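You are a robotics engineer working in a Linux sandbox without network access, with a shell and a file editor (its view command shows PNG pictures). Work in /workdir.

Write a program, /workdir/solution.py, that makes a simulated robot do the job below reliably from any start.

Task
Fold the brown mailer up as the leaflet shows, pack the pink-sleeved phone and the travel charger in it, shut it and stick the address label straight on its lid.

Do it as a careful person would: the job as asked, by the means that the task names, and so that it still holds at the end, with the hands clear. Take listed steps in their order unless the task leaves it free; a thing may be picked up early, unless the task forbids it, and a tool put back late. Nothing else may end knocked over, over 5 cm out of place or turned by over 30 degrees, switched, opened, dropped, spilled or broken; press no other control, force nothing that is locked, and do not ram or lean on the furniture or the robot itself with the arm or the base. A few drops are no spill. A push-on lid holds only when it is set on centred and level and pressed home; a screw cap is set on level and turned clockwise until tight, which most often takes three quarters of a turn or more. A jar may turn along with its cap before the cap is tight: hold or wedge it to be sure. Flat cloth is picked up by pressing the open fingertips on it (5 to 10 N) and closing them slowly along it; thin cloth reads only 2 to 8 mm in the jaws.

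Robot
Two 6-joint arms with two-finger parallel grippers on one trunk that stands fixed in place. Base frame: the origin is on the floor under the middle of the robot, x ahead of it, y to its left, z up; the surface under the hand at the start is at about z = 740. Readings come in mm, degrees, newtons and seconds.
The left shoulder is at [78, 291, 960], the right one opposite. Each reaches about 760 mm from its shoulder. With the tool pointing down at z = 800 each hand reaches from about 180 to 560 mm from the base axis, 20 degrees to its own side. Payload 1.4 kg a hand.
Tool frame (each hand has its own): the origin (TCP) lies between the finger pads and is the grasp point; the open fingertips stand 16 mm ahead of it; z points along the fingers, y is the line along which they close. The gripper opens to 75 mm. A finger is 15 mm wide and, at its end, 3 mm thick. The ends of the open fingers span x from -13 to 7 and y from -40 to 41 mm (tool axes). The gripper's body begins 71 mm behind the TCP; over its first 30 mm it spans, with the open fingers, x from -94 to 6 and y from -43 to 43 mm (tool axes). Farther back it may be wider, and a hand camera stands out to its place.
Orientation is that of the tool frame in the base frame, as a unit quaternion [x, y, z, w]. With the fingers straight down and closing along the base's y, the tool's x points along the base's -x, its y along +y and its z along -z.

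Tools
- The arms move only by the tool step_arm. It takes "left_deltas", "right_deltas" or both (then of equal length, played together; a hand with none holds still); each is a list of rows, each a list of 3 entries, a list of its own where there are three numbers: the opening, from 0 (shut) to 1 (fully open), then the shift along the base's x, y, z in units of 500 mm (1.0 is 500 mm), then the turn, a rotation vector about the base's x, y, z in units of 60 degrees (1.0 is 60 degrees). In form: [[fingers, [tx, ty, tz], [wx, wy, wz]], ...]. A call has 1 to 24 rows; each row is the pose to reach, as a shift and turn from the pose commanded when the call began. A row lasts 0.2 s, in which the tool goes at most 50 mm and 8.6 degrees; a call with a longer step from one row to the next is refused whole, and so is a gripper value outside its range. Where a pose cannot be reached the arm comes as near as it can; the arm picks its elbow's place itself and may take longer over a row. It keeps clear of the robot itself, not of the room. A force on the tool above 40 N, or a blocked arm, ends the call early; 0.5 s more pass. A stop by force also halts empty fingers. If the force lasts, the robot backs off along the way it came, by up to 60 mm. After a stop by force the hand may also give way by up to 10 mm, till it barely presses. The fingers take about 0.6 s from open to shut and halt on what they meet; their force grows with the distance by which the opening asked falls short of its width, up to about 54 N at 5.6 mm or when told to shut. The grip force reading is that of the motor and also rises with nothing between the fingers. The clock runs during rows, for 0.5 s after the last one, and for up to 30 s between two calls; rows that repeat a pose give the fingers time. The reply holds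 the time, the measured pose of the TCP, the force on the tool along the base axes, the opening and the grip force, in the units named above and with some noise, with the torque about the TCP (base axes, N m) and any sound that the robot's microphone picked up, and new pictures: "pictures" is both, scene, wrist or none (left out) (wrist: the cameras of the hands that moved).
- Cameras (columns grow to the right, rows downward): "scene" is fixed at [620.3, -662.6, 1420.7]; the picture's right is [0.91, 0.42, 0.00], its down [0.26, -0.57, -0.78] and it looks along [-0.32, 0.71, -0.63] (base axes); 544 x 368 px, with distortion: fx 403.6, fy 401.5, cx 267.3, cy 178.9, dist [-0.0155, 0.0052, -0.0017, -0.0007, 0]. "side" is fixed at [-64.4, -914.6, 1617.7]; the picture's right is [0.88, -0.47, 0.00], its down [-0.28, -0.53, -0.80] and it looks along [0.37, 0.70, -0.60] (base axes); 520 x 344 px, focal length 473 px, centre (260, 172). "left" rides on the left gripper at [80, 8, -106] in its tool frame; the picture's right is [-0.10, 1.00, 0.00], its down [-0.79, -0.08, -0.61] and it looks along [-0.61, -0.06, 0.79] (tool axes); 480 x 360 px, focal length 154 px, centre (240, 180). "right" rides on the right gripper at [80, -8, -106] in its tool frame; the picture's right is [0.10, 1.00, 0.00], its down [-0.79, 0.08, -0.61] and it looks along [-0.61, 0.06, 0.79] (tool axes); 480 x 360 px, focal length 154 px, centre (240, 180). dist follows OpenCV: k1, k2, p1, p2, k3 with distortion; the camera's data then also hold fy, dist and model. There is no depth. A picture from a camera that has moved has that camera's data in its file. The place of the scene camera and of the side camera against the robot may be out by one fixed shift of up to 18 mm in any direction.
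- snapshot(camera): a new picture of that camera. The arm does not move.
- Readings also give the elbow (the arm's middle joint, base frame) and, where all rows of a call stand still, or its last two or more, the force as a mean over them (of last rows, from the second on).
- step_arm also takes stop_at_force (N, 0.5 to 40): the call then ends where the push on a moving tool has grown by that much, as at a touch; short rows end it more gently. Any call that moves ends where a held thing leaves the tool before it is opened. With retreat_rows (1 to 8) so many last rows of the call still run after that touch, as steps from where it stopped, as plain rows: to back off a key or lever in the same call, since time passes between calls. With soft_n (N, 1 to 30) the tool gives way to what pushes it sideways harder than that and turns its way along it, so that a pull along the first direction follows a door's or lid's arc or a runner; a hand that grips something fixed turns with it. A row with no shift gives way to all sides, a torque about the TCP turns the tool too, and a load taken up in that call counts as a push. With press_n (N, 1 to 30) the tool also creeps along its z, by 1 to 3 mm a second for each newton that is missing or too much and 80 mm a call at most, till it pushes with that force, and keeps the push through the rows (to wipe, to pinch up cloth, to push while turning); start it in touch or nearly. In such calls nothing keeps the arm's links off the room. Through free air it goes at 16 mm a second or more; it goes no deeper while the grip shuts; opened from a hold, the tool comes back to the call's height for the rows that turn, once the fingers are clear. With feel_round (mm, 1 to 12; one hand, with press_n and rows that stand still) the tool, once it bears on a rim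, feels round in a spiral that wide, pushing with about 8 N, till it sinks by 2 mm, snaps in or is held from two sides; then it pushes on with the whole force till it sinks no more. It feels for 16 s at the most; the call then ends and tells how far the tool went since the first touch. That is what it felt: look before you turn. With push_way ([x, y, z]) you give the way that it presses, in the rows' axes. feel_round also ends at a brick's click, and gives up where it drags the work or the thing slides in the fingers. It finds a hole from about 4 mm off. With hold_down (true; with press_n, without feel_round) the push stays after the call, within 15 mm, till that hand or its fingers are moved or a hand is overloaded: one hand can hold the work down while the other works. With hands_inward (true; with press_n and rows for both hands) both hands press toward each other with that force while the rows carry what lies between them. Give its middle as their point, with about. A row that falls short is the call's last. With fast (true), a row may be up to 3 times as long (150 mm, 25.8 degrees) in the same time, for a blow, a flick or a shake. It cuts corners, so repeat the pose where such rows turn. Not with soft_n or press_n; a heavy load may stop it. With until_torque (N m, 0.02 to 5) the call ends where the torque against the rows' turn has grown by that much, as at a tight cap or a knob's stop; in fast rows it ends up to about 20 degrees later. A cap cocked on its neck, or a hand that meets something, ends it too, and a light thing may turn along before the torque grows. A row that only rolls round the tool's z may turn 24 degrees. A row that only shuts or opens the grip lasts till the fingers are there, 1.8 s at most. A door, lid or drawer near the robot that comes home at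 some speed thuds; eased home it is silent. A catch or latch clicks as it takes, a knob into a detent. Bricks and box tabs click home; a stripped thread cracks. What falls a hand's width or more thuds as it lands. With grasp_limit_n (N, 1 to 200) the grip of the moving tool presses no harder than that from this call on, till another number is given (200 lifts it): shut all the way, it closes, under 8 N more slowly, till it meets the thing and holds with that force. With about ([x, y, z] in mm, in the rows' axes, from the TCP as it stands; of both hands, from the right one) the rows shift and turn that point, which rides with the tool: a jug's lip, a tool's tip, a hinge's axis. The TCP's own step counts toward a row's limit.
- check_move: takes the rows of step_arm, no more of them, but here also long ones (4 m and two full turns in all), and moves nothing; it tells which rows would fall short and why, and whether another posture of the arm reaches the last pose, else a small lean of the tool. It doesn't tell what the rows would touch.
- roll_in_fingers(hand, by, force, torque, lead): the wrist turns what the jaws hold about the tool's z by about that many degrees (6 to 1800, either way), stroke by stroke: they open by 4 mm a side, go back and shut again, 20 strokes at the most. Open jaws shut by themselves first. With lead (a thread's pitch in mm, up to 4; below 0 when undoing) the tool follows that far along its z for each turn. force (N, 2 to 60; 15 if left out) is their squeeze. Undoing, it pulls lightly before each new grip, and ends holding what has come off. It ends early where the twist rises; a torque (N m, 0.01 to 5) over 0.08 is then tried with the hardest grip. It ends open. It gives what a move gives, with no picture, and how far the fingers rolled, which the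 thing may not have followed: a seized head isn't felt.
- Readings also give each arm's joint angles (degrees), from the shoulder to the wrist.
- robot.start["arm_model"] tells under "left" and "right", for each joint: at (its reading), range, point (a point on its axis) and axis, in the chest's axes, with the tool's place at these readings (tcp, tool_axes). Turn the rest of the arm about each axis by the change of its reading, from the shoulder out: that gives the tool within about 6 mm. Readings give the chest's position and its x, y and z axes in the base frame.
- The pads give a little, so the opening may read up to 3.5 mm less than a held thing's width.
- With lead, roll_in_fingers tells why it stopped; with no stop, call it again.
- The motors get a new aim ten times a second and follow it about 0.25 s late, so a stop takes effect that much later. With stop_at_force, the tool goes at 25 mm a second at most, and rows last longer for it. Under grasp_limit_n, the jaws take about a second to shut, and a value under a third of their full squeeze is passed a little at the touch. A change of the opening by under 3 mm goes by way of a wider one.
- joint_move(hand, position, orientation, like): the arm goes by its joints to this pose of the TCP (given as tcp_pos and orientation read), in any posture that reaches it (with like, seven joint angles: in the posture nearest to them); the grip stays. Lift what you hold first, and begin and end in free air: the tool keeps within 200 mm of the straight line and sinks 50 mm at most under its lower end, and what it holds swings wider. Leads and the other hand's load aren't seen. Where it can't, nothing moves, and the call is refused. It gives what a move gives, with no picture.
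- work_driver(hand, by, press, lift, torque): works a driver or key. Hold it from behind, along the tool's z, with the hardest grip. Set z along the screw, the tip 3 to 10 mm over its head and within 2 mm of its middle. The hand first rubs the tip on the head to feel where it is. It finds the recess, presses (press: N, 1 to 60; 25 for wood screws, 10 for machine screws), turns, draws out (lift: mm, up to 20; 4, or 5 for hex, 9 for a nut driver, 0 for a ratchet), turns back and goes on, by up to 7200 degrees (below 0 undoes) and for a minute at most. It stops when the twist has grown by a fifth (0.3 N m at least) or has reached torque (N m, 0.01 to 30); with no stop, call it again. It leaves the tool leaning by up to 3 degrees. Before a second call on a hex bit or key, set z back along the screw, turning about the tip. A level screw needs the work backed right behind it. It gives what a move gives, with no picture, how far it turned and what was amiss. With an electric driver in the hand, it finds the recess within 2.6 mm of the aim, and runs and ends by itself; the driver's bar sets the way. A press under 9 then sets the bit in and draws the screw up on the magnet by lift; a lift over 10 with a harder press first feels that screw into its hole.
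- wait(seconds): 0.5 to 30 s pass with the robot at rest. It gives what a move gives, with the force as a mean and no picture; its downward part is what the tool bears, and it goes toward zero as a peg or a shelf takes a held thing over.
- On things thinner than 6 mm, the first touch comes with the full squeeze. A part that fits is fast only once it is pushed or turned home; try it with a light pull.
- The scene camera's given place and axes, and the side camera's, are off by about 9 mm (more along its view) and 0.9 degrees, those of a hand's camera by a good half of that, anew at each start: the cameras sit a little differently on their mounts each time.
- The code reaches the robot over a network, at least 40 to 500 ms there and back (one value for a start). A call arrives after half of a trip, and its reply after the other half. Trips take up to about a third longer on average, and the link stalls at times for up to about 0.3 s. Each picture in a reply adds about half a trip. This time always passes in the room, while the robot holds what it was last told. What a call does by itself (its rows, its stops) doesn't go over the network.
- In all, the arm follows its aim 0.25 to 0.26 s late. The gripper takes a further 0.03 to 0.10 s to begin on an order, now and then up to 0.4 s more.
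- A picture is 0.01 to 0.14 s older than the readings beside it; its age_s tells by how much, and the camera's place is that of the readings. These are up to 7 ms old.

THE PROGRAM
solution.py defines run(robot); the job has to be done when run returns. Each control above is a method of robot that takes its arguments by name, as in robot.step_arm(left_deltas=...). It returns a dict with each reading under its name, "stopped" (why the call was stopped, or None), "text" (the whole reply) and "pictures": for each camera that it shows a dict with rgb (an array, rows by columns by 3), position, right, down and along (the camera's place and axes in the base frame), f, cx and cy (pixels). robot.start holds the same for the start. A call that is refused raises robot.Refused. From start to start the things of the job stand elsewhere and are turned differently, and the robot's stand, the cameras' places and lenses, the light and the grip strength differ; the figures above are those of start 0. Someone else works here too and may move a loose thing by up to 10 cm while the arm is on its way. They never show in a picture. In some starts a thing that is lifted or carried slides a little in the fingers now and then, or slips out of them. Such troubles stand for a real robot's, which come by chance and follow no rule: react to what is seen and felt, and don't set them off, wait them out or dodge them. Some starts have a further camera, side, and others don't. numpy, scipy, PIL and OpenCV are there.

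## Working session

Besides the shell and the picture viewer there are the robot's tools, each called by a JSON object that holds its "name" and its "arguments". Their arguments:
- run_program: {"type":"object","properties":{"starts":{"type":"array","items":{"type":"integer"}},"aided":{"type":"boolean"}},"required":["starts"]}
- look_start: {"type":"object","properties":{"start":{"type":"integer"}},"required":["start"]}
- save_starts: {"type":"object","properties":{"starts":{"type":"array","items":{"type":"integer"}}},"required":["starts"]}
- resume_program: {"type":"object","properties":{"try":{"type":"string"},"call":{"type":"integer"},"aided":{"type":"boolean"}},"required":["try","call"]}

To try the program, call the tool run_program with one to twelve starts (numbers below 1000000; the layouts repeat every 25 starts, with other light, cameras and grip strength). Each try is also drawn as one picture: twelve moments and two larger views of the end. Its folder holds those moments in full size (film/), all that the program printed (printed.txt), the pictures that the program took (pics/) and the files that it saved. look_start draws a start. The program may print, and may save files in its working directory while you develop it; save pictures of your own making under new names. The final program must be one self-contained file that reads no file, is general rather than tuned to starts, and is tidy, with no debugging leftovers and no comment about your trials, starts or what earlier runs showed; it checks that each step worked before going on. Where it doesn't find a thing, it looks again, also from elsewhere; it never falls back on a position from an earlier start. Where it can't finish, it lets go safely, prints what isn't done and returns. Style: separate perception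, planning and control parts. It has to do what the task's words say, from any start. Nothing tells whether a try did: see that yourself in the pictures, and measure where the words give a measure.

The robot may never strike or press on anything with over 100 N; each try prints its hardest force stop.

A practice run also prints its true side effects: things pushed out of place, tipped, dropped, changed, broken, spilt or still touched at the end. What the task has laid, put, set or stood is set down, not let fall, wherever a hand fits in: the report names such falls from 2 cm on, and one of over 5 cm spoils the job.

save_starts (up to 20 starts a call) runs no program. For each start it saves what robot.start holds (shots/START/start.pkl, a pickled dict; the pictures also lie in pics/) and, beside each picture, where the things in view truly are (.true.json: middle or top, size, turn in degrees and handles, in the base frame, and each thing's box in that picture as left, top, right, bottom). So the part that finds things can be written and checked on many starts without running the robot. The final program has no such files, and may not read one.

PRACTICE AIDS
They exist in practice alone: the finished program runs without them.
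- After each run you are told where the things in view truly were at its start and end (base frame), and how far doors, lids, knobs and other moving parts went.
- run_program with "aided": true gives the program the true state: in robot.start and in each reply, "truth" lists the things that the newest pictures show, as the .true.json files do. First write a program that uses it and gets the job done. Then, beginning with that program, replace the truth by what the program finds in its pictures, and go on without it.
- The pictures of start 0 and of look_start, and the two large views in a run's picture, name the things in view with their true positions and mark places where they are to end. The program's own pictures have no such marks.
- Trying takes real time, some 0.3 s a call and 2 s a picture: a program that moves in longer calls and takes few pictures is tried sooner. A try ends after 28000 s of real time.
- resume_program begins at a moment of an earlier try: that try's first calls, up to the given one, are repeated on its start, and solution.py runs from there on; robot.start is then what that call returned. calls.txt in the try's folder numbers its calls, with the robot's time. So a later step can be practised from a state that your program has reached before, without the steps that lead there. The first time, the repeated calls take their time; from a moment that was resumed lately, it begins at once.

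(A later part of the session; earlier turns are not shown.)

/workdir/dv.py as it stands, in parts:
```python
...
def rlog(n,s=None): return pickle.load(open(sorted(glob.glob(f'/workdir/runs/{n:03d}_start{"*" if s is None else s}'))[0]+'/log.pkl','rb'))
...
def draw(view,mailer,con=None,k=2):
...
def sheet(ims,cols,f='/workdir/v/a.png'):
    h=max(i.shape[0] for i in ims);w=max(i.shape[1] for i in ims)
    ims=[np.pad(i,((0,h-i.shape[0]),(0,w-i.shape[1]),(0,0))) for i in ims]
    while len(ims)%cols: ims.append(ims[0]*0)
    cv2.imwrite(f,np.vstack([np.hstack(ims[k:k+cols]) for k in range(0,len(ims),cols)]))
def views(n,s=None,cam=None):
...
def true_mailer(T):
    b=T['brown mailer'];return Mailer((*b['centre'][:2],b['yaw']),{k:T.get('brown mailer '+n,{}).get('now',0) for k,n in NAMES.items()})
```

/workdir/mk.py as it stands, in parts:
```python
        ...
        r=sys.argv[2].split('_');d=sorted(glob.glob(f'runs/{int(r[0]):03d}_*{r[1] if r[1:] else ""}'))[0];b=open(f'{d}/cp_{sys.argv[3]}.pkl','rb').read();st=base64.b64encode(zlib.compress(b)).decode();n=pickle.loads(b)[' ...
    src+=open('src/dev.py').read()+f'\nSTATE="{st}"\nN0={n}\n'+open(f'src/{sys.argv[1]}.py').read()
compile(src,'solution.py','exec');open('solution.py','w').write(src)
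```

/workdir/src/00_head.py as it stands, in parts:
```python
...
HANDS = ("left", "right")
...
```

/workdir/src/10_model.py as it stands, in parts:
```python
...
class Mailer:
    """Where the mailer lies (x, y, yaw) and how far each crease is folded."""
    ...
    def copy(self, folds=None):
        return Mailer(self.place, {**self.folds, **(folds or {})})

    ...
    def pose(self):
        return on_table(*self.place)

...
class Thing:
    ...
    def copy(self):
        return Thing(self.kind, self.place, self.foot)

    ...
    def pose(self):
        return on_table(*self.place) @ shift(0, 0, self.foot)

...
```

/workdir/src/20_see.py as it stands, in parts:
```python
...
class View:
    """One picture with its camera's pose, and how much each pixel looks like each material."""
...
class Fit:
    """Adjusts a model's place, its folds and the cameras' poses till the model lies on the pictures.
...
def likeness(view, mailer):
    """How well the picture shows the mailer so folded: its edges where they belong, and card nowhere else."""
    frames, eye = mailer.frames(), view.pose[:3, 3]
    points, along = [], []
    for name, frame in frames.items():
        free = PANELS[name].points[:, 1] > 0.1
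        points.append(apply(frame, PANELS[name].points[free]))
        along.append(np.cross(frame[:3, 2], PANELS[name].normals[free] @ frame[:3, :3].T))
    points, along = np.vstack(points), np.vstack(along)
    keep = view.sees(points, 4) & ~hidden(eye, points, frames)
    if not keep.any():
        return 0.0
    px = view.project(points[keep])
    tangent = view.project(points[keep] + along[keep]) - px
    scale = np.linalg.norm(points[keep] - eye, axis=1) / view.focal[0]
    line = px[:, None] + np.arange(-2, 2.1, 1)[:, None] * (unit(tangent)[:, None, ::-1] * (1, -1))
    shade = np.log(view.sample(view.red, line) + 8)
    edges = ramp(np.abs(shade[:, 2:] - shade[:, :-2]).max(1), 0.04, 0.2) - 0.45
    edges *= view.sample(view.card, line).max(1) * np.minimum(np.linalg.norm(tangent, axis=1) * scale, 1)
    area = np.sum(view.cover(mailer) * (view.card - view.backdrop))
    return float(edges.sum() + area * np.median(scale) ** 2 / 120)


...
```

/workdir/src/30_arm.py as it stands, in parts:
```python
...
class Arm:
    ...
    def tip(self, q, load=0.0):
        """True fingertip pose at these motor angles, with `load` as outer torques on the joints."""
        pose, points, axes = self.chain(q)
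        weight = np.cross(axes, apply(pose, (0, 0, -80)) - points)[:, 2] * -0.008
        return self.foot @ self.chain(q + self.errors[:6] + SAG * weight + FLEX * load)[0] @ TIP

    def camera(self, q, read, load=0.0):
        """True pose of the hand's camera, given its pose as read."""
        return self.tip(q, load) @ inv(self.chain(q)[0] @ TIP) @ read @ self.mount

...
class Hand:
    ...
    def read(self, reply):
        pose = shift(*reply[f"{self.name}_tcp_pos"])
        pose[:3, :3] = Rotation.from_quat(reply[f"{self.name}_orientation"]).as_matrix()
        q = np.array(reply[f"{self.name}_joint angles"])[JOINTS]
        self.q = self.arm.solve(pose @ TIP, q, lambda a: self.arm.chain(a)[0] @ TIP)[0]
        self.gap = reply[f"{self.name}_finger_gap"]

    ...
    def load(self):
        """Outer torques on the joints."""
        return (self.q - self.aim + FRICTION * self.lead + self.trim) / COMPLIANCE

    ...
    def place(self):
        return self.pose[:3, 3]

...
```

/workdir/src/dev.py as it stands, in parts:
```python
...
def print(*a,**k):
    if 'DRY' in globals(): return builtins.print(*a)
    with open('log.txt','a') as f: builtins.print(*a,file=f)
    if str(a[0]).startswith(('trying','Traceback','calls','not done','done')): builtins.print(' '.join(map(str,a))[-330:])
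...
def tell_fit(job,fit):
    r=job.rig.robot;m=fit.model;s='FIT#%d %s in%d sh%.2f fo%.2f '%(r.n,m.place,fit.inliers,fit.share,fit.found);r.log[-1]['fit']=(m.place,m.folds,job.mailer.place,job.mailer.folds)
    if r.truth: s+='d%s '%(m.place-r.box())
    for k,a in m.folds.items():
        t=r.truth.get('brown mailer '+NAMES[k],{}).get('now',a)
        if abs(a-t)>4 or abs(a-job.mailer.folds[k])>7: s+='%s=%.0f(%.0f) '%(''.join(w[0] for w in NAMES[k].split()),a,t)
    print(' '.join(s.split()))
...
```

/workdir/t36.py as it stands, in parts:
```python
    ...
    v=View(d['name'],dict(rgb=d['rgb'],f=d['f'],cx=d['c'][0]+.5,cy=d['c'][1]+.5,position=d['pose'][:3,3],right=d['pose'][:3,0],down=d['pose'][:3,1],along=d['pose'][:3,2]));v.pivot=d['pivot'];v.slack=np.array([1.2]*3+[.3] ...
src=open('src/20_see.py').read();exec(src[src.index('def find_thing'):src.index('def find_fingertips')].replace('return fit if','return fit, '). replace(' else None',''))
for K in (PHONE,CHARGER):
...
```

```bash
cd /workdir && grep -v '^round' runs/072_start12/log.txt | cut -c1-200 | sed -n '10,200p' | grep -v '^ear[14]\|^in r\|^pinch\|^clamped\|^crank'
```

```text
CP 0 41
== fold up the front wall t=127
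   again phone [0.6 1.4 0. ] 80 1.0 1.0
grip l[291.9 161.9 4.3] e[2.1 2.3 -1.7] F[-0.2 0.1 1.1] g57 | 508,-56,741 87 t0 
low l[383. 95.7 14.9] e[0.6 2.8 -1.1] F[-0.2 0.3 1.2] g57 | 
set l[383.2 97.6 5. ] e[0.8 4.8 -1. ] F[-0.3 -0. -1. ] g57 | 
   again phone [-1.9  2.8 -0.4] 70 0.96 0.88
   again charger [ 0.6 -0.2 -1.1] 80 1.0 1.0
grip l[193. 100.6 6.8] e[3.4 5.9 -1.2] F[-0.3 -0.4 0.3] g37 | 
low l[438.3 165.9 16.1] e[-1.1 2.5 -1.9] F[-0. 0.2 1.8] g37 | 
set l[438.4 168.2 7.8] e[-0.9 4.8 -0.2] F[-0.1 -0.5 -1.6] g37 | 
   again charger [ 0.8  4.2 -1.4] 76 0.95 0.95
   slide (array([105. , 119. ,   1. ,   0.3]), array([-152.,  -63.,   -1.,   -1.])) 8 18 [[456.8 -50.3  18.5]]
down l[120.9 127.6 -1.1] e[4.6 4.6 -1.1] F[-0.3 -0.1 -2. ] g0 r[-160.2 -69.2 0.2] e[0.3 2.3 0.2] F[-0.1 0.2 -1.7] g0 | 
caged l[104.8 116.3 -0.5] e[-0.2 -2.7 -0.5] F[-1.2 -0.4 -1. ] g0 r[-152.8 -65.7 1.1] e[-0.8 -2.7 1.1] F[1.3 1.4 -1.8] g0 | 511,-58,741 87 t0 
slid l[96.9 118.3 -0.7] e[-8.1 -0.7 -0.7] F[0.1 -1.4 -2.2] g0 r[-146.3 -64.2 -0. ] e[5.7 -1.2 -0. ] F[-0.2 2. -1.6] g0 | 468,-54,742 20 t0 
more l[100.2 116.5 -0.7] e[-4.8 -2.5 -0.7] F[0.8 -1. -1.7] g0 r[-147.6 -62.5 -0.1] e[4.4 0.5 -0.1] F[-0. 1.6 -2. ] g0 | 469,-54,742 19 t0 
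FIT#89 [460.4 -49.3 19.5] in470 sh0.99 fo0.73 d[-8.6 4.7 0.5]
   slide (array([-105. ,  119. ,   -1. ,    0.3]), array([   0., -109.,    0.,   -1.])) 10 11 [[398.2 -18.1 -70.1]]
down l[-119.6 125.4 0.3] e[-3.2 2.4 0.3] F[0.2 0.2 -1.5] g0 r[ -1.9 -120.8 0. ] e[-1.9 0.2 0. ] F[0.2 0.1 -1.8] g0 | 
caged l[-103.6 115. 0.9] e[1.4 -4. 0.9] F[0.5 -0.9 -1.6] g0 r[ -3.7 -106.7 1.1] e[-3.7 2.3 1.1] F[-0.4 1.3 -1.9] g0 | 
slid l[-104.6 106.8 2.1] e[ 0.4 -12.2 2.1] F[1. 1.1 -2.9] g0 r[ 3.4 -102.8 0. ] e[3.4 6.2 0. ] F[-2.8 0.7 -0.9] g0 | 384,18,742 -40 t0 
more l[-95.3 127. 4.2] e[9.7 8. 4.2] F[0.2 0.4 -1.4] g0 r[-13.1 -103.8 1.4] e[-13.1 5.2 1.4] F[-0.8 0.6 0.3] g0 | 382,28,742 -43 t0 
more l[-96.4 127.6 2.6] e[8.6 8.6 2.6] F[-0.8 -0.5 -1. ] g0 r[-12.1 -102.4 1.3] e[-12.1 6.6 1.3] F[1.2 0.1 0.1] g0 | 382,29,742 -43 t0 
FIT#105 [398.9 -15.3 -67. ] in40 sh0.50 fo0.06 d[ 16.9 -44.3 -24. ]
   found mailer scene [373.4  35.6 -43.4] 172
FIT#110 [372.2 34.8 -43. ] in440 sh0.99 fo0.68 d[-9.8 5.8 0. ]
   slide (array([-152.,   63.,   -1.,    1.]), array([152., -63.,   1.,  -1.])) 6 6 [[400. -10. -80.]]
down l[-165.2 69.8 -0.6] e[-4.7 -1.7 -0.6] F[0.2 0.1 -0.8] g0 r[160.5 -72.6 -0.3] e[-0. -1.1 -0.3] F[-0.1 0.2 -1.7] g0 | 
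caged l[-148.3 63.2 -0.5] e[3.7 0.2 -0.5] F[0.6 -0.4 0.5] g0 r[154.3 -68.6 0. ] e[2.3 -5.6 0. ] F[-1.7 1.3 -2.9] g0 | 
slid l[-162.9 34.7 -0.5] e[-10.9 -28.3 -0.5] F[2.8 3.7 -4.5] g0 r[151.4 -61.2 -0.1] e[-0.6 1.8 -0.1] F[-1.9 -0.9 -1.6] g0 | 402,-11,742 -73 t0 
more l[-136.3 93.8 4.2] e[15.7 30.8 4.2] F[0.6 0.1 0.3] g0 r[146.2 -65.1 0.4] e[-5.8 -2.1 0.4] F[-0.9 -0.4 -1.7] g0 | 425,-17,742 -85 t0 
more l[-144.6 78.2 2.2] e[7.4 15.2 2.2] F[-0.3 -1.3 -1.5] g0 r[145.7 -65.3 0.4] e[-6.3 -2.3 0.4] F[-0.9 -0.4 -1.4] g0 | 425,-16,742 -86 t0 
FIT#125 [416.1 -10.8 -85.2] in427 sh0.99 fo0.66 d[-8.9 5.2 -0.2]
   slide (array([-152.,  -63.,   -1.,   -1.]), array([152.,  63.,   1.,   1.])) 3 3 [[400. -10. -80.]]
down l[-164.9 -77.3 -1.1] e[-4.4 -5.8 -1.1] F[-0.1 -0.1 -0.8] g0 r[161.4 68.5 -0.1] e[0.9 -3. -0.1] F[-0.1 -0. -1.7] g0 | 425,-16,742 -85 t0 
caged l[-152. -64.7 -0.8] e[0. -1.7 -0.8] F[1.1 0.6 -1.2] g0 r[156.6 67.1 0.5] e[4.6 4.1 0.5] F[-2. -0.9 -2.6] g0 | 425,-17,742 -85 t0 
slid l[-150.4 -64.1 -0.5] e[1.6 -1.1 -0.5] F[2.1 0.3 -2.4] g0 r[151.8 58.9 0. ] e[-0.2 -4.1 0. ] F[-1.2 0.8 -1.9] g0 | 414,-17,742 -83 t0 
FIT#138 [406.5 -12.4 -81.9] in430 sh0.99 fo0.66 d[-8.5 5.6 0.1]
edge r[123.8 -83.2 2.9] e[-0.7 -2.4 0.4] F[-7. 0.4 -2.1] g45 | 415,-17,741 -82 t0 
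lifted r[115. -83.7 33.3] e[-0.9 -3. 0.1] F[-6.2 0.1 -2.3] g44 | rfe=35
FIT#181 [409.7 -12.3 -80.6] in452 sh0.90 fo0.63 d[-8.3 5.7 0.4]
CP 1 181
== fold up the back wall t=525
FIT#188 [387.3 -9.5 -99.9] in511 sh0.92 fo0.71 d[-7.7 5.5 0.1]
edge r[124.4 77.4 3.5] e[-0.1 -2.8 1. ] F[-7.5 0.8 -2.9] g45 | 395,-15,741 -100 t0 fw=86
lifted r[113.6 77.4 36.7] e[-2.3 -2.9 3.5] F[-6.8 0.9 -3.8] g45 | rbe=39
FIT#249 [ 385.7 -8. -100.2] in510 sh0.93 fo0.74 d[-8.3 6. -0.2]
CP 2 249
== fold in the ears t=705
FIT#256 [396.1 -9.5 -90.2] in515 sh0.94 fo0.70 d[-7.9 5.5 -0.2] lfe=-15(-20)
behind l[-119.9 -84.5 29.5] e[-1.4 -2.6 -0.7] F[-0.3 -0.2 1.3] g0 | 
FIT#269 [394.9 -9.7 -89.5] in517 sh0.97 fo0.72 d[-7.1 5.3 0.5]
behind r[120.2 -83.9 29. ] e[1.2 -2.8 -1.2] F[0.2 -0.1 1.2] g0 | 
FIT#282 [392.9 -10.5 -90.9] in533 sh0.97 fo0.75 d[-7.1 5.5 0.1]
behind r[132.1 83.2 38.2] e[1.6 -1.8 -1.8] F[-1. 1.2 -1.6] g0 | fw=87
FIT#295 [393.9 -10.4 -90.9] in584 sh0.96 fo0.80 d[-7.1 5.6 0.1] fw=82(86)
behind l[-126.7 91.2 39.9] e[-0.3 0.1 -0.7] F[-0.3 -0.5 0.5] g0 | 
FIT#308 [393.6 -10.4 -91.3] in584 sh0.95 fo0.78 d[-7.4 5.6 0.7] fw=82(86)
CP 3 308
== fold the side walls t=894
edge l[-195.4 -3.2 2.9] e[1.9 0.4 0.4] F[3.8 0.2 -2.3] g44 | 401,-16,741 -92 t0 lbe=90
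lifted l[-151.4 -4.3 89.5] e[10.5 -0.1 -0.4] F[1.3 -0.6 -0.6] g44 | low=41 lwt=10 liw=9
up l[-144.1 -5. 87.2] e[2.7 0.4 0.9] F[0.8 0.1 -0.1] g75 | low=77 lwt=8 liw=7
over l[-106.2 -17.1 85.1] e[-1.9 -0.9 -0.9] F[1.8 0.2 -0.2] g75 | low=90 lwt=18 liw=13
level l[-79.5 -16.7 40.5] e[0.7 0.4 0.1] F[0.6 0.4 -2. ] g75 | lwt=82
astride l[-77.6 -20.8 31.7] e[1.8 4.2 2.9] F[0.5 -0.1 -2.2] g44 | lwt=98 liw=31
near l[-86.6 -20.5 23.9] e[2.5 4.7 6. ] F[0.8 0.1 -2.6] g24 | liw=59
  #326 step_arm stopped in row 2 (left hand): the held thing left the tool; the commanded pose is now the measured one
  #328 step_arm heard: click, click
eased l[-98.8 -38.5 2.4] e[-4. -15.5 -20.6] F[-2.1 -1. -5.7] g11 | 400,-12,741 -91 t0 lwt=82 liw=99
p5 l[-98.3 -12.1 60.4] e[-2.1 -4.1 -0.7] F[0.1 0.5 -5.1] g0 | 401,-13,741 -91 t0 lid=0
p18 l[-97.2 -11.1 59.4] e[-1. -3.1 -1.7] F[-0.1 -0. -17.3] g0 | 401,-13,742 -91 t0 lwt=85 liw=94
FIT#342 [397.9 -8.3 -90.9] in521 sh0.88 fo0.76 d[-3.1 4.7 0.1] fw=89(86) lwt=90(85)
  #348 step_arm stopped in row 3 (left hand): the force on the tool passed its limit at 40 N (the readings are from after the stop); the commanded pose is now the measured one
trying again: stopped in row 3 (left hand): the force on the tool passed its limit at 40 N (the readings are from after the stop); the commanded pose is now the measured one
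FIT#360 [409.2 7.8 -83.5] in444 sh0.84 fo0.63 d[-6.8 5.8 0.5] lwt=90(85) liw=90(94) rlw=0(23)
FIT#367 [402.6 -7.3 -90.1] in522 sh0.92 fo0.75 d[-6.4 5.7 -0.1] lwt=90(85) liw=90(94) rlw=0(23)
edge r[195.9 -4.5 4. ] e[-1.4 -0.9 1.5] F[-3.9 0.6 -5.6] g45 | 409,-13,741 -90 t0 
lifted r[155.8 -8.5 86. ] e[-6. -4.3 -3.9] F[-2. 0. -0.7] g44 | rwt=11 riw=10 row=38
up r[164.9 -6.3 80.5] e[18.1 -0.9 -5.7] F[-6.5 1.8 -2.9] g74 | rlw=29 rwt=5 riw=3 row=70
over r[109.4 -15.3 83.2] e[5.1 0.9 -2.8] F[-2.4 -0.1 -0.5] g75 | rlw=20 rwt=18 riw=13 row=90 rfe=90
level r[81.2 -15.2 41. ] e[1.1 1.8 0.6] F[-0.3 -0.4 -1.4] g75 | rwt=82
  #383 step_arm stopped in row 8 (right hand): the held thing left the tool; the commanded pose is now the measured one
astride r[77.8 -21.5 32.5] e[-1.5 3.5 3.7] F[-0.2 -0.2 -2.3] g42 | 410,-13,741 -89 t0 rwt=86 riw=45
near r[87.1 -22.7 21.7] e[-2. 2.5 3.8] F[-0.3 -0.2 -1.5] g26 | rwt=91 riw=66 row=89
  #386 step_arm stopped in row 2 (right hand): the held thing left the tool; the commanded pose is now the measured one
  #388 step_arm heard: click, click
eased r[101.6 -40.5 3. ] e[ 6.8 -17.5 -20. ] F[1. -0.9 -6.5] g10 | 408,-19,741 -90 t0 rwt=81 riw=99
p5 r[97.8 -12.9 61.5] e[1.6 -4.9 0.4] F[0.1 0.2 -5.4] g0 | 410,-18,741 -91 t0 lid=-2 rlw=23
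p18 r[96.5 -11.5 61.2] e[0.3 -3.5 0.1] F[ 0.2 0.1 -18.4] g0 | rwt=86 riw=93
FIT#402 [409.9 -10.3 -90.5] in473 sh0.79 fo0.69 d[-0.1 7.7 0.5] fw=93(88) lfe=84(90) lwt=90(85) liw=90(94) rlw=0(22)
CP 4 402
== pack the phone and the charger t=1191
FIT#410 [408.5 -9.6 -87.4] in315 sh0.72 fo0.46 d[-0.5 8.4 3.6] lfe=83(90) lwt=90(85) liw=90(94) rlw=0(22)
FIT#417 [407.7 19.5 -65.2] in457 sh0.88 fo0.75 d[-2.3 6.5 0.8] fw=96(91) lwt=90(85) liw=90(94) rlw=0(22) row=96(90)
   again phone [ 1.7 19.1  1.3] 48 0.8 0.75
   found phone [ 433.   345.7 -134. ] 60 1.41
   again phone [-10.3  12.4   0.3] 43 0.74 0.74
   found phone [ 433.   346.2 -133.7] 60 1.42
   again phone [-10.7  11.7  -0.2] 43 0.75 0.75
   found phone [ 432.9  345.3 -134. ] 60 1.4
   again phone [-9.6 12.8  0.4] 43 0.75 0.75
   found phone [ 432.9  346.4 -134.2] 59 1.42
   again phone [-9.6 11.5  0.1] 48 0.86 0.86
grip l[-236.1 134.8 11.4] e[64.4 -21.5 5.4] F[-0.2 5.3 -41.1] g0 | 410,13,741 -66 t0 
trying again: the phone is not in the fingers
  #458 step_arm left hand out of reach, approached as far as the arm can: row 4 (row 4: joint 4 at its end (1 is at the shoulder); short by 7.0 mm and 3.0 degrees)
   found phone [ 420.3  337.8 -135.7] 80 1.48
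Traceback run:2182 experiment:2190 steps:2172 pack:2059 transfer:2008 Trouble('the phone could not be moved')
calls 467 real 1306
```

```bash
cd /workdir && cat > t40.py <<'E'
import pickle,numpy as np
np.set_printoptions(precision=1,suppress=True)
L=pickle.load(open('runs/072_start3/log.pkl','rb'))
for e in L:
    if 255<=e['n']<=262:
        o=e['o'];print(e['n'],e['f'],e['tag'],o['right_tcp_pos'],o['right_force'],o['left_tcp_pos'],o['left_finger_gap'],o['stopped'])
E
python3 t40.py; for s in 3 12; do grep -n '^round\|^==' runs/072_start$s/log.txt | cut -c1-150 | awk '/back wall/{p=1} /ears/{p=0} p' | tail -11; done; cat dv.py
```

```text
255 step_arm over [376.2, -30.3, 752.3] [-1.0, -1.0, 26.8] [387.5, 110.3, 805.1] 75.0 None
256 step_arm level [376.2, -30.4, 752.3] [0.0, -0.2, 26.6] [383.8, 91.8, 793.2] 40.9 None
257 step_arm astride [376.3, -30.4, 752.4] [-2.0, -0.5, 28.5] [384.4, 99.2, 784.4] 26.1 None
258 step_arm near [381.3, -24.6, 759.9] [-0.8, -0.1, 6.8] [385.3, 106.2, 787.6] 17.1 stopped in row 2 (left hand): the held thing left the tool; the commanded pose is now the measured one
259 step_arm near [381.3, -24.7, 760.1] [-0.6, -0.5, 4.4] [385.4, 108.8, 788.4] 8.4 None
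260 step_arm near [381.1, -24.1, 760.2] [0.2, 1.6, 1.5] [364.3, 114.0, 762.5] 11.0 None
261 step_arm eased [381.1, -24.1, 760.1] [-0.2, -0.2, 2.0] [370.3, 110.8, 834.6] 25.7 None
262 step_arm eased [380.7, -24.1, 760.2] [-1.3, -1.3, 2.9] [377.0, 238.6, 909.9] 25.7 None
73:round 150/156 ff 15.3 lag 5 r[77.9 18.7 29.8] e[-0.1 2.9 4.2] F[-0.7 -6.8 -15.1] g0 | lbe=-21 bw=146 rbe=-22
74:round 150/156 ff 16.0 lag 5 r[77.9 18.4 29.8] e[-0.1 2.6 4.1] F[-0.9 -6.8 -15.8] g0 | lbe=-23
75:round 150/156 ff 16.0 lag 5 r[77.9 18.4 29.9] e[-0.1 2.6 4.2] F[-1. -6.8 -15.8] g0 | 
76:round 150/156 ff 16.0 lag 5 r[77.9 18.4 29.9] e[-0.1 2.6 4.2] F[-1. -6.8 -15.8] g0 | 
77:round 150/156 ff 16.0 lag 5 r[77.9 18.4 29.9] e[-0.1 2.6 4.2] F[-1. -6.8 -15.8] g0 | rbe=-24
78:round 150/156 ff 16.0 lag 5 r[77.9 18.3 29.9] e[-0.1 2.5 4.2] F[-0.9 -6.8 -15.8] g0 | 
79:round 150/156 ff 16.0 lag 5 r[77.9 18.3 29.9] e[-0.1 2.5 4.2] F[-0.9 -6.8 -15.8] g0 | 
80:round 150/156 ff 16.0 lag 5 r[77.9 18.3 29.8] e[-0.1 2.5 4.1] F[-0.9 -6.8 -15.8] g0 | 
81:round 150/156 ff 16.0 lag 5 r[77.9 18.3 29.8] e[-0.1 2.5 4.1] F[-0.9 -6.8 -15.8] g0 | lbe=-25
82:round 150/156 ff 16.0 lag 5 r[77.9 18.2 29.8] e[-0.1 2.4 4.1] F[-0.9 -6.9 -15.8] g0 | 
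83:round 150/156 ff 16.0 lag 5 r[77.9 18.2 29.8] e[-0.1 2.4 4.1] F[-0.9 -6.9 -15.8] g0 | 
99:round 148/156 ff 10.9 lag 6 r[77.3 22. 29.3] e[-0.7 6.2 3.6] F[ 0.3 -6.3 -11.4] g0 | lbe=-16 bw=144 rbe=-18
100:round 151/156 ff 13.1 lag 4 r[77.2 19.5 27.9] e[-0.8 3.7 2.3] F[ 0.8 -7.2 -13.1] g0 | lbe=-20 bw=146 rbe=-22
101:round 151/156 ff 14.7 lag 4 r[77.3 19.5 28.3] e[-0.7 3.7 2.6] F[ 0.3 -7.3 -14.5] g0 | lbe=-23
102:round 151/156 ff 16.0 lag 4 r[77. 19.2 28.3] e[-1. 3.4 2.7] F[ 0.5 -7.7 -15.5] g0 | 
103:round 151/156 ff 16.0 lag 4 r[77.2 19.3 28.3] e[-0.8 3.5 2.7] F[ 0.2 -7.6 -15.6] g0 | 
104:round 151/156 ff 16.0 lag 4 r[77.1 19.3 28.3] e[-0.9 3.5 2.7] F[ 0.3 -7.6 -15.5] g0 | 
105:round 151/156 ff 16.0 lag 4 r[77.1 19.2 28.3] e[-0.9 3.4 2.7] F[ 0.3 -7.6 -15.5] g0 | lbe=-24
106:round 151/156 ff 16.0 lag 4 r[77.1 19.2 28.3] e[-0.9 3.4 2.7] F[ 0.3 -7.6 -15.5] g0 | 
107:round 151/156 ff 16.0 lag 4 r[77.1 19.2 28.3] e[-0.9 3.4 2.7] F[ 0.3 -7.6 -15.5] g0 | 
108:round 151/156 ff 16.0 lag 4 r[77.1 19.1 28.3] e[-0.9 3.3 2.7] F[ 0.4 -7.6 -15.5] g0 | 
109:round 151/156 ff 16.0 lag 4 r[77.1 19.1 28.3] e[-0.9 3.3 2.7] F[ 0.4 -7.6 -15.5] g0 | 
import pickle,glob
for f in ['00_head','10_model','20_see','30_arm','40_plan','45_route']: exec(open(f'/workdir/src/{f}.py').read())
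np.set_printoptions(precision=1,suppress=True,linewidth=200)
def rlog(n,s=None): return pickle.load(open(sorted(glob.glob(f'/workdir/runs/{n:03d}_start{"*" if s is None else s}'))[0]+'/log.pkl','rb'))
def tool(o,h):
    T=shift(*o[h+'_tcp_pos']);T[:3,:3]=Rotation.from_quat(o[h+'_orientation']).as_matrix();return T
def draw(view,mailer,con=None,k=2):
    I=cv2.resize((255*(view.rgb[...,::-1]/255.)**.75).astype(np.uint8),None,fx=k,fy=k,interpolation=cv2.INTER_CUBIC)
    P=lambda p:tuple(np.round(((p+.5)*k-.5)*8).astype(int).tolist())
    for ol in mailer.outlines():
        for a,b in zip(ol,np.roll(ol,-1,0)):
            pts=a+(b-a)*np.linspace(0,1,12)[:,None];ok=view.sees(pts,-100);px=view.project(pts[ok])
            for p,q in zip(px,px[1:]): cv2.line(I,P(p),P(q),(255,80,0),1,cv2.LINE_AA,3)
    if con is not None:
        for p in con.edges[con.found]: cv2.circle(I,P(p),10,(0,0,255),-1,cv2.LINE_AA,3)
    return I[::-1,::-1].copy() if view.name in HANDS else I
def sheet(ims,cols,f='/workdir/v/a.png'):
    h=max(i.shape[0] for i in ims);w=max(i.shape[1] for i in ims)
    ims=[np.pad(i,((0,h-i.shape[0]),(0,w-i.shape[1]),(0,0))) for i in ims]
    while len(ims)%cols: ims.append(ims[0]*0)
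    cv2.imwrite(f,np.vstack([np.hstack(ims[k:k+cols]) for k in range(0,len(ims),cols)]))
def views(n,s=None,cam=None):
    "all snapshots of a run as (call, View, reply)"
    for e in rlog(n,s):
        if 'left_tcp_pos' in e['o']: last=e['o']
        if e['f']=='snapshot':
            for c,p in e['o']['pictures'].items():
                if cam in (None,c):
                    V=View(c,p)
                    if c in HANDS: V.pivot=np.array(last[c+'_tcp_pos'])
                    yield e['n'],V,{**last,**e['o']}
def calibrated(n,s,count=9):
    "views of a run with poses calibrated against the true blank"
    L=rlog(n,s);st=L[0]['o'];b=[t for t in st['truth'] if t['name']=='brown mailer'][0];M=Mailer((*b['centre'][:2],b['yaw']));out=[]
    for h in HANDS:
        H=Hand(h,st);S=[];Vs=list(views(n,s,h))
        for k,V,o in Vs:
            H.read(o);V.read,V.q=V.pose,H.q;V.pose=H.arm.camera(H.q,V.read)
            if len(S)<count:
                c=align(V,M)
                if c is not None: S.append((V.q,V.read,V,c))
        H.arm.calibrate(S,find_fingertips([x[2] for x in S]))
        for k,V,o in Vs: V.pose=H.arm.camera(V.q,V.read);V.slack=np.array([1.2]*3+[.3]*3);out.append((k,V,o))
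    return M,sorted(out,key=lambda x:x[0])
NAMES={'front':'front wall','back':'back wall','lid':'lid','tuck':'tuck flap'}
for sd,w in SIDE_HAND.items(): NAMES.update({('front_ear',sd):w+' front ear',('back_ear',sd):w+' back ear',('wing',sd):w+' lid wing',('outer',sd):w+' outer wall',('top',sd):w+' wall top',('inner',sd):w+' inner wall'})
def true_mailer(T):
    b=T['brown mailer'];return Mailer((*b['centre'][:2],b['yaw']),{k:T.get('brown mailer '+n,{}).get('now',0) for k,n in NAMES.items()})
```

```bash
cd /workdir && cat >> dv.py <<'E'
def fits(n,s,cp='0'):
    "inspections of a run: call, views, prior mailer, fitted mailer, true mailer (in the program's frame)"
    L=rlog(n,s);d=pickle.load(open(sorted(glob.glob(f'/workdir/runs/{n:03d}_start{s}'))[0]+f'/cp_{cp}.pkl','rb')) if isinstance(cp,str) else cp
    H={}
    for h in HANDS:
        a=object.__new__(Arm);a.__dict__.update(d['job'][2]['rig'][2]['hands'][h][2]['arm'][2]);H[h]=object.__new__(Hand);H[h].name,H[h].arm=h,a
    T=dict(d['truth']);pics={}
    for e in L:
        o=e['o']
        for t in o.get('truth') or []: T[t['name']]=t
        if 'left_tcp_pos' in o and 'left_joint angles' in o: last=o
        if e['f']=='snapshot': pics.update({c:(p,last) for c,p in o['pictures'].items()})
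        if 'fit' in e:
            Vs=[]
            for h in HANDS:
                V=View(h,pics[h][0]);H[h].read(pics[h][1]);V.read,V.q=V.pose,H[h].q;V.pose=H[h].arm.camera(V.q,V.read);V.pivot=H[h].arm.tip(V.q)[:3,3];V.slack=np.array([1.2]*3+[.3]*3);Vs.append(V)
            f=e['fit'];yield e['n'],Vs,Mailer(f[2],f[3]),Mailer(f[0],f[1]),Mailer(f[0],true_mailer(T).folds)
E
cat > t41.py <<'E'
exec(open('dv.py').read())
ims=[]
for n,Vs,prior,fit,true in fits(72,7):
    if n in (153,258):
        F=Fit(Vs,true,(5,5,2))
        ims+=[draw(V,F.model)[100:620,130:830] for V in Vs]
        k=('front_ear',1)
        for V in Vs: print(n,V.name,[(a,round(likeness(V,F.model.copy({k:a}))-likeness(V,F.model),1)) for a in range(-40,111,10)])
sheet(ims,2)
E
python3 t41.py
```

```text
153 left [(-40, -11.6), (-30, -4.8), (-20, 5.2), (-10, 14.0), (0, 33.4), (10, 29.3), (20, 29.3), (30, 28.8), (40, 23.1), (50, 19.2), (60, 16.5), (70, 19.0), (80, 14.5), (90, 7.7), (100, 5.5), (110, 2.8)]
153 right [(-40, -10.7), (-30, -2.2), (-20, 5.8), (-10, 13.7), (0, 15.6), (10, 15.6), (20, 15.0), (30, 14.2), (40, 14.2), (50, 15.9), (60, 14.9), (70, 13.1), (80, 12.2), (90, 10.9), (100, 12.3), (110, 12.3)]
258 left [(-40, -33.1), (-30, -30.3), (-20, -25.5), (-10, -19.7), (0, 23.5), (10, 23.6), (20, 7.6), (30, 7.7), (40, 2.5), (50, 2.4), (60, 4.6), (70, 0.5), (80, 1.0), (90, 0.2), (100, 5.8), (110, 4.2)]
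258 right [(-40, -13.6), (-30, -7.8), (-20, -1.3), (-10, 1.0), (0, -4.4), (10, -11.1), (20, -11.0), (30, -10.8), (40, -9.7), (50, -8.6), (60, -3.9), (70, -1.8), (80, -0.7), (90, -3.6), (100, -11.0), (110, -11.7)]
```

View /workdir/v/a.png

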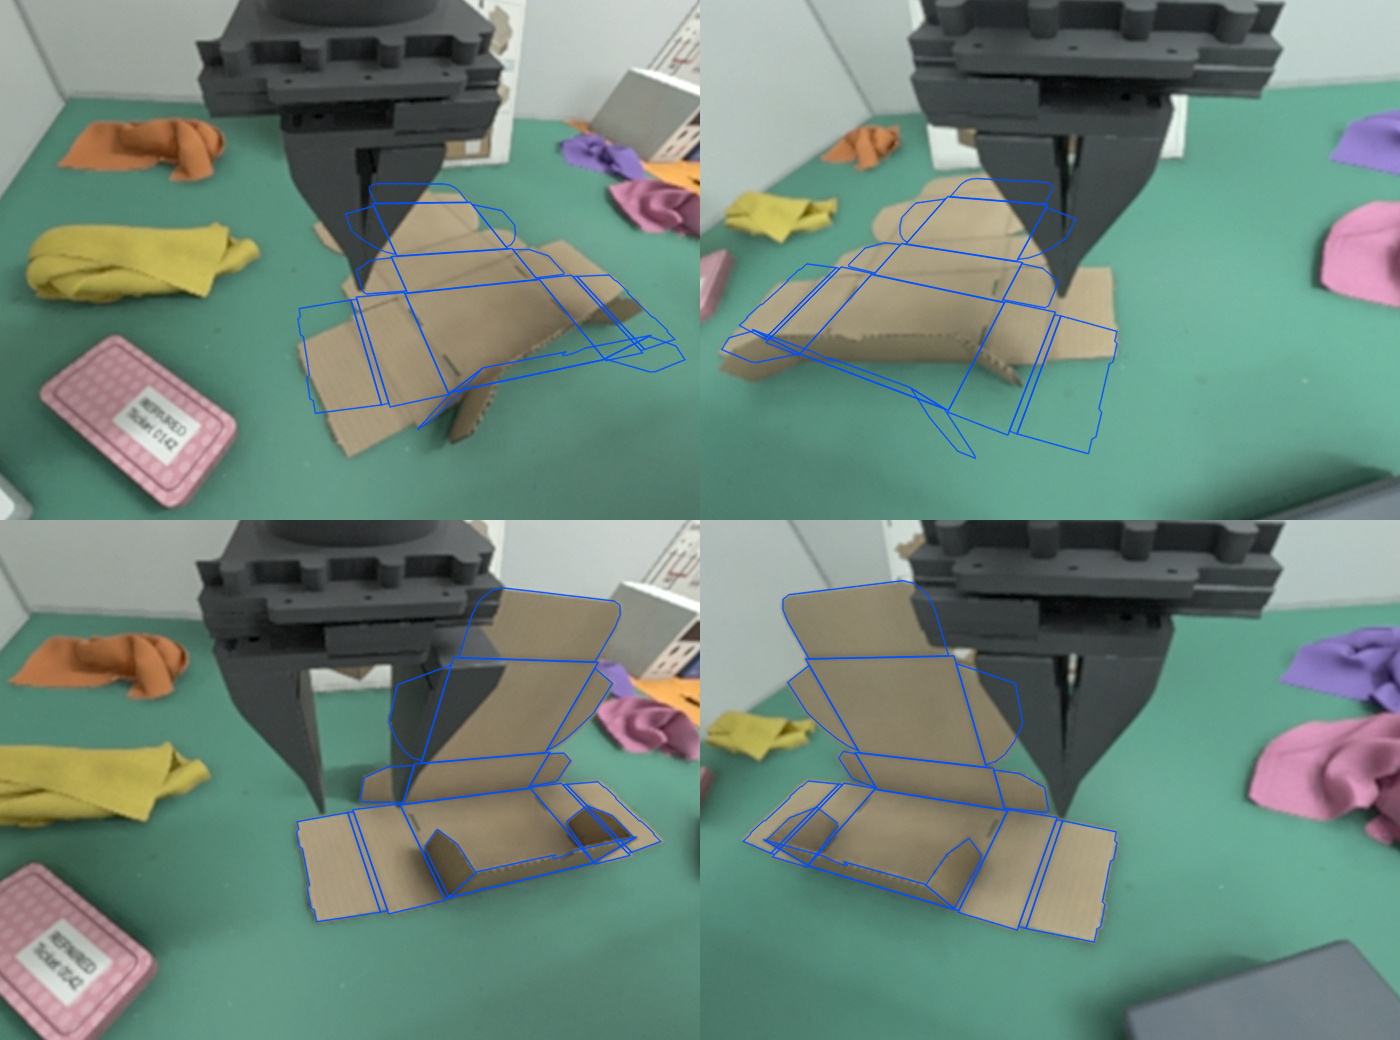

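```bash
cd /workdir && python3 - <<'E'
import re
s=open('src/20_see.py').read()
s=s.replace("""    return float(edges.sum() + area * np.median(scale) ** 2 / 120)""","""    return float(edges.sum() + area * np.sum((eye - mailer.pose[:3, 3]) ** 2) / view.focal[0] ** 2 / 120)""")
open('src/20_see.py','w').write(s)
s=open('src/dev.py').read()
s=s.replace("(m.place,m.folds,job.mailer.place,job.mailer.folds)","(m.place.copy(),dict(m.folds),job.mailer.place.copy(),dict(job.mailer.folds))")
open('src/dev.py','w').write(s)
s=open('dv.py').read()
s=s.replace("Mailer(f[0],true_mailer(T).folds)","true_mailer(T)")
open('dv.py','w').write(s)
E
cat > t41.py <<'E'
exec(open('dv.py').read())
import sys
OFF={7:(-3,5,1),3:(-8,3,0),12:(-8,5.5,0)}
for s in (7,3,12):
  for n,Vs,prior,fit,true in fits(72,s):
    if true.folds['front']<60 or n>330 or (s==3 and n>260): continue
    true.place+=OFF[s]
    F=Fit(Vs,true,(5,5,2));out=[]
    for k in [(w,sd) for w in ('front_ear','back_ear','wing') for sd in (-1,1)]:
        if k[0]!='front_ear' and true.folds['back']<60: continue
        A=np.arange(-40,111,10);Lk=np.array([sum(likeness(V,F.model.copy({k:a})) for V in Vs) for a in A])
        far=np.abs(A-true.folds[k])>25
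        out.append('%s%d %d(%d) %+.0f'%(k[0][0],k[1],A[Lk.argmax()],true.folds[k],Lk[~far].max()-Lk[far].max()))
    print(s,n,F.inliers,' | '.join(out))
E
time python3 t41.py
```

```text
7 153 493 f-1 -30(-26) +43 | f1 -30(-26) +8
7 160 476 f-1 -30(-26) +10 | f1 -30(-26) +42
7 211 494 f-1 -30(-26) +14 | f1 -30(-26) +45 | b-1 -10(-9) +24 | b1 0(-3) +39 | w-1 0(0) +23 | w1 -10(-5) +42
7 219 491 f-1 -30(-26) +28 | f1 -30(-26) +26 | b-1 -10(-9) +33 | b1 0(-3) +29 | w-1 0(0) +15 | w1 0(-5) +18
7 232 493 f-1 80(87) +14 | f1 -30(-26) +24 | b-1 -10(-9) +28 | b1 0(-3) +27 | w-1 0(0) +18 | w1 0(-5) +8
7 245 491 f-1 80(87) +16 | f1 70(73) +10 | b-1 -10(-9) +31 | b1 0(-3) +27 | w-1 0(0) +17 | w1 0(-5) +12
7 258 488 f-1 80(87) +16 | f1 80(85) +7 | b-1 -10(-9) +30 | b1 0(-3) +31 | w-1 0(0) +17 | w1 0(-5) +11
7 271 476 f-1 80(87) +15 | f1 80(88) +7 | b-1 -10(-9) +31 | b1 0(-3) +30 | w-1 0(0) +19 | w1 0(-5) +8
3 112 461 f-1 -30(-25) +43 | f1 -20(-25) +12
3 119 503 f-1 -20(-25) +13 | f1 -30(-25) +41
3 180 531 f-1 -20(-25) +10 | f1 -30(-25) +43 | b-1 -10(-11) +24 | b1 0(-3) +41 | w-1 0(0) +30 | w1 0(-4) +40
3 187 515 f-1 -20(-25) +22 | f1 -20(-25) +18 | b-1 -10(-11) +30 | b1 0(-3) +34 | w-1 0(0) +41 | w1 0(-4) +13
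3 200 522 f-1 90(86) +16 | f1 -20(-25) +21 | b-1 -10(-11) +34 | b1 0(-3) +35 | w-1 0(0) +38 | w1 0(-4) +16
3 213 506 f-1 80(86) +20 | f1 80(85) +11 | b-1 -10(-11) +27 | b1 0(-3) +35 | w-1 0(0) +19 | w1 0(-4) +19
3 226 560 f-1 90(86) +16 | f1 80(85) +11 | b-1 -10(-11) +32 | b1 90(89) +28 | w-1 0(0) +31 | w1 0(-4) +27
3 239 562 f-1 80(86) +15 | f1 80(85) +9 | b-1 90(89) +19 | b1 90(89) +20 | w-1 0(0) +42 | w1 0(-4) +35
12 181 455 f-1 -20(-19) +42 | f1 -10(-14) +14
12 188 501 f-1 -20(-19) +22 | f1 -10(-14) +38
12 249 511 f-1 -20(-19) +19 | f1 -10(-14) +38 | b-1 -10(-11) +27 | b1 0(-3) +38 | w-1 0(0) +35 | w1 0(0) +59
12 256 505 f-1 -20(-19) +22 | f1 -10(-14) +22 | b-1 -10(-11) +32 | b1 0(-3) +26 | w-1 0(0) +40 | w1 0(0) +10
12 269 524 f-1 90(89) +18 | f1 -10(-14) +19 | b-1 -10(-11) +33 | b1 0(-3) +32 | w-1 0(0) +40 | w1 0(0) +7
12 282 527 f-1 90(89) +16 | f1 80(87) +10 | b-1 -10(-11) +29 | b1 0(-3) +30 | w-1 0(0) +13 | w1 0(0) +28
12 295 557 f-1 90(89) +17 | f1 80(87) +9 | b-1 -10(-11) +32 | b1 90(90) +24 | w-1 0(0) +26 | w1 0(0) +39
12 308 564 f-1 90(89) +17 | f1 90(87) +13 | b-1 90(90) +19 | b1 90(90) +19 | w-1 0(0) +42 | w1 0(0) +28
real	0m38.744s
user	0m36.031s
sys	0m2.708s
```

```bash
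cd /workdir && ls runs/068*/pics runs/069*/pics | tr '\n' ' '; cat > t42.py <<'E'
exec(open('dv.py').read())
ims=[]
for r in (68,69):
  for n,V,o in views(r):
    if V.name=='right': ims.append(V.rgb[::-1,::-1,::-1].copy());print(r,n)
sheet(ims[:12],4)
for e in rlog(72,3):
    if e['n'] in (307,): print(e['o']['stopped'],e['o']['text'][:300])
E
python3 t42.py
```

```text
runs/068_start2/pics: 474_left.json 474_left.png 477_scene.json 477_scene.png 482_left.json 482_left.png 483_right.json 483_right.png 485_left.json 485_left.png 486_right.json 486_right.png 488_left.json 488_left.png 489_right.json 489_right.png 491_left.json 491_left.png 492_right.json 492_right.png 494_left.json 494_left.png 495_right.json 495_right.png 497_left.json 497_left.png 498_right.json 498_right.png  runs/069_start2/pics: 500_right.json 500_right.png 503_left.json 503_left.png 504_right.json 504_right.png 510_left.json 510_left.png 511_right.json 511_right.png 513_left.json 513_left.png 514_right.json 514_right.png 516_left.json 516_left.png 517_right.json 517_right.png 519_left.json 519_left.png 520_right.json 520_right.png 522_left.json 522_left.png 523_right.json 523_right.png 525_left.json 525_left.png 526_right.json 526_right.png 528_left.json 528_left.png 529_right.json 529_right.png 531_left.json 531_left.png 532_right.json 532_right.png 68 410
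68 413
68 416
68 419
68 422
68 425
69 429
69 435
69 438
69 441
69 444
69 447
69 450
69 453
69 456
None t: 704.3
left_tcp_pos: [378.6, 76.3, 762.6]
left_orientation: [0.667, 0.709, -0.13, 0.185]
left_force: [0.7, -0.1, 14.3]
left_wrist_torque: [0.07, 0.01, -0.01]
left_finger_gap: 0.1
left_grip_force: 43.3
left_joint angles: [32.1, 32.4, 0.0, 117.3, 11.5, 71.4, -51.3]
left_elbow: [198.4, 212.6, 1184.8]
```

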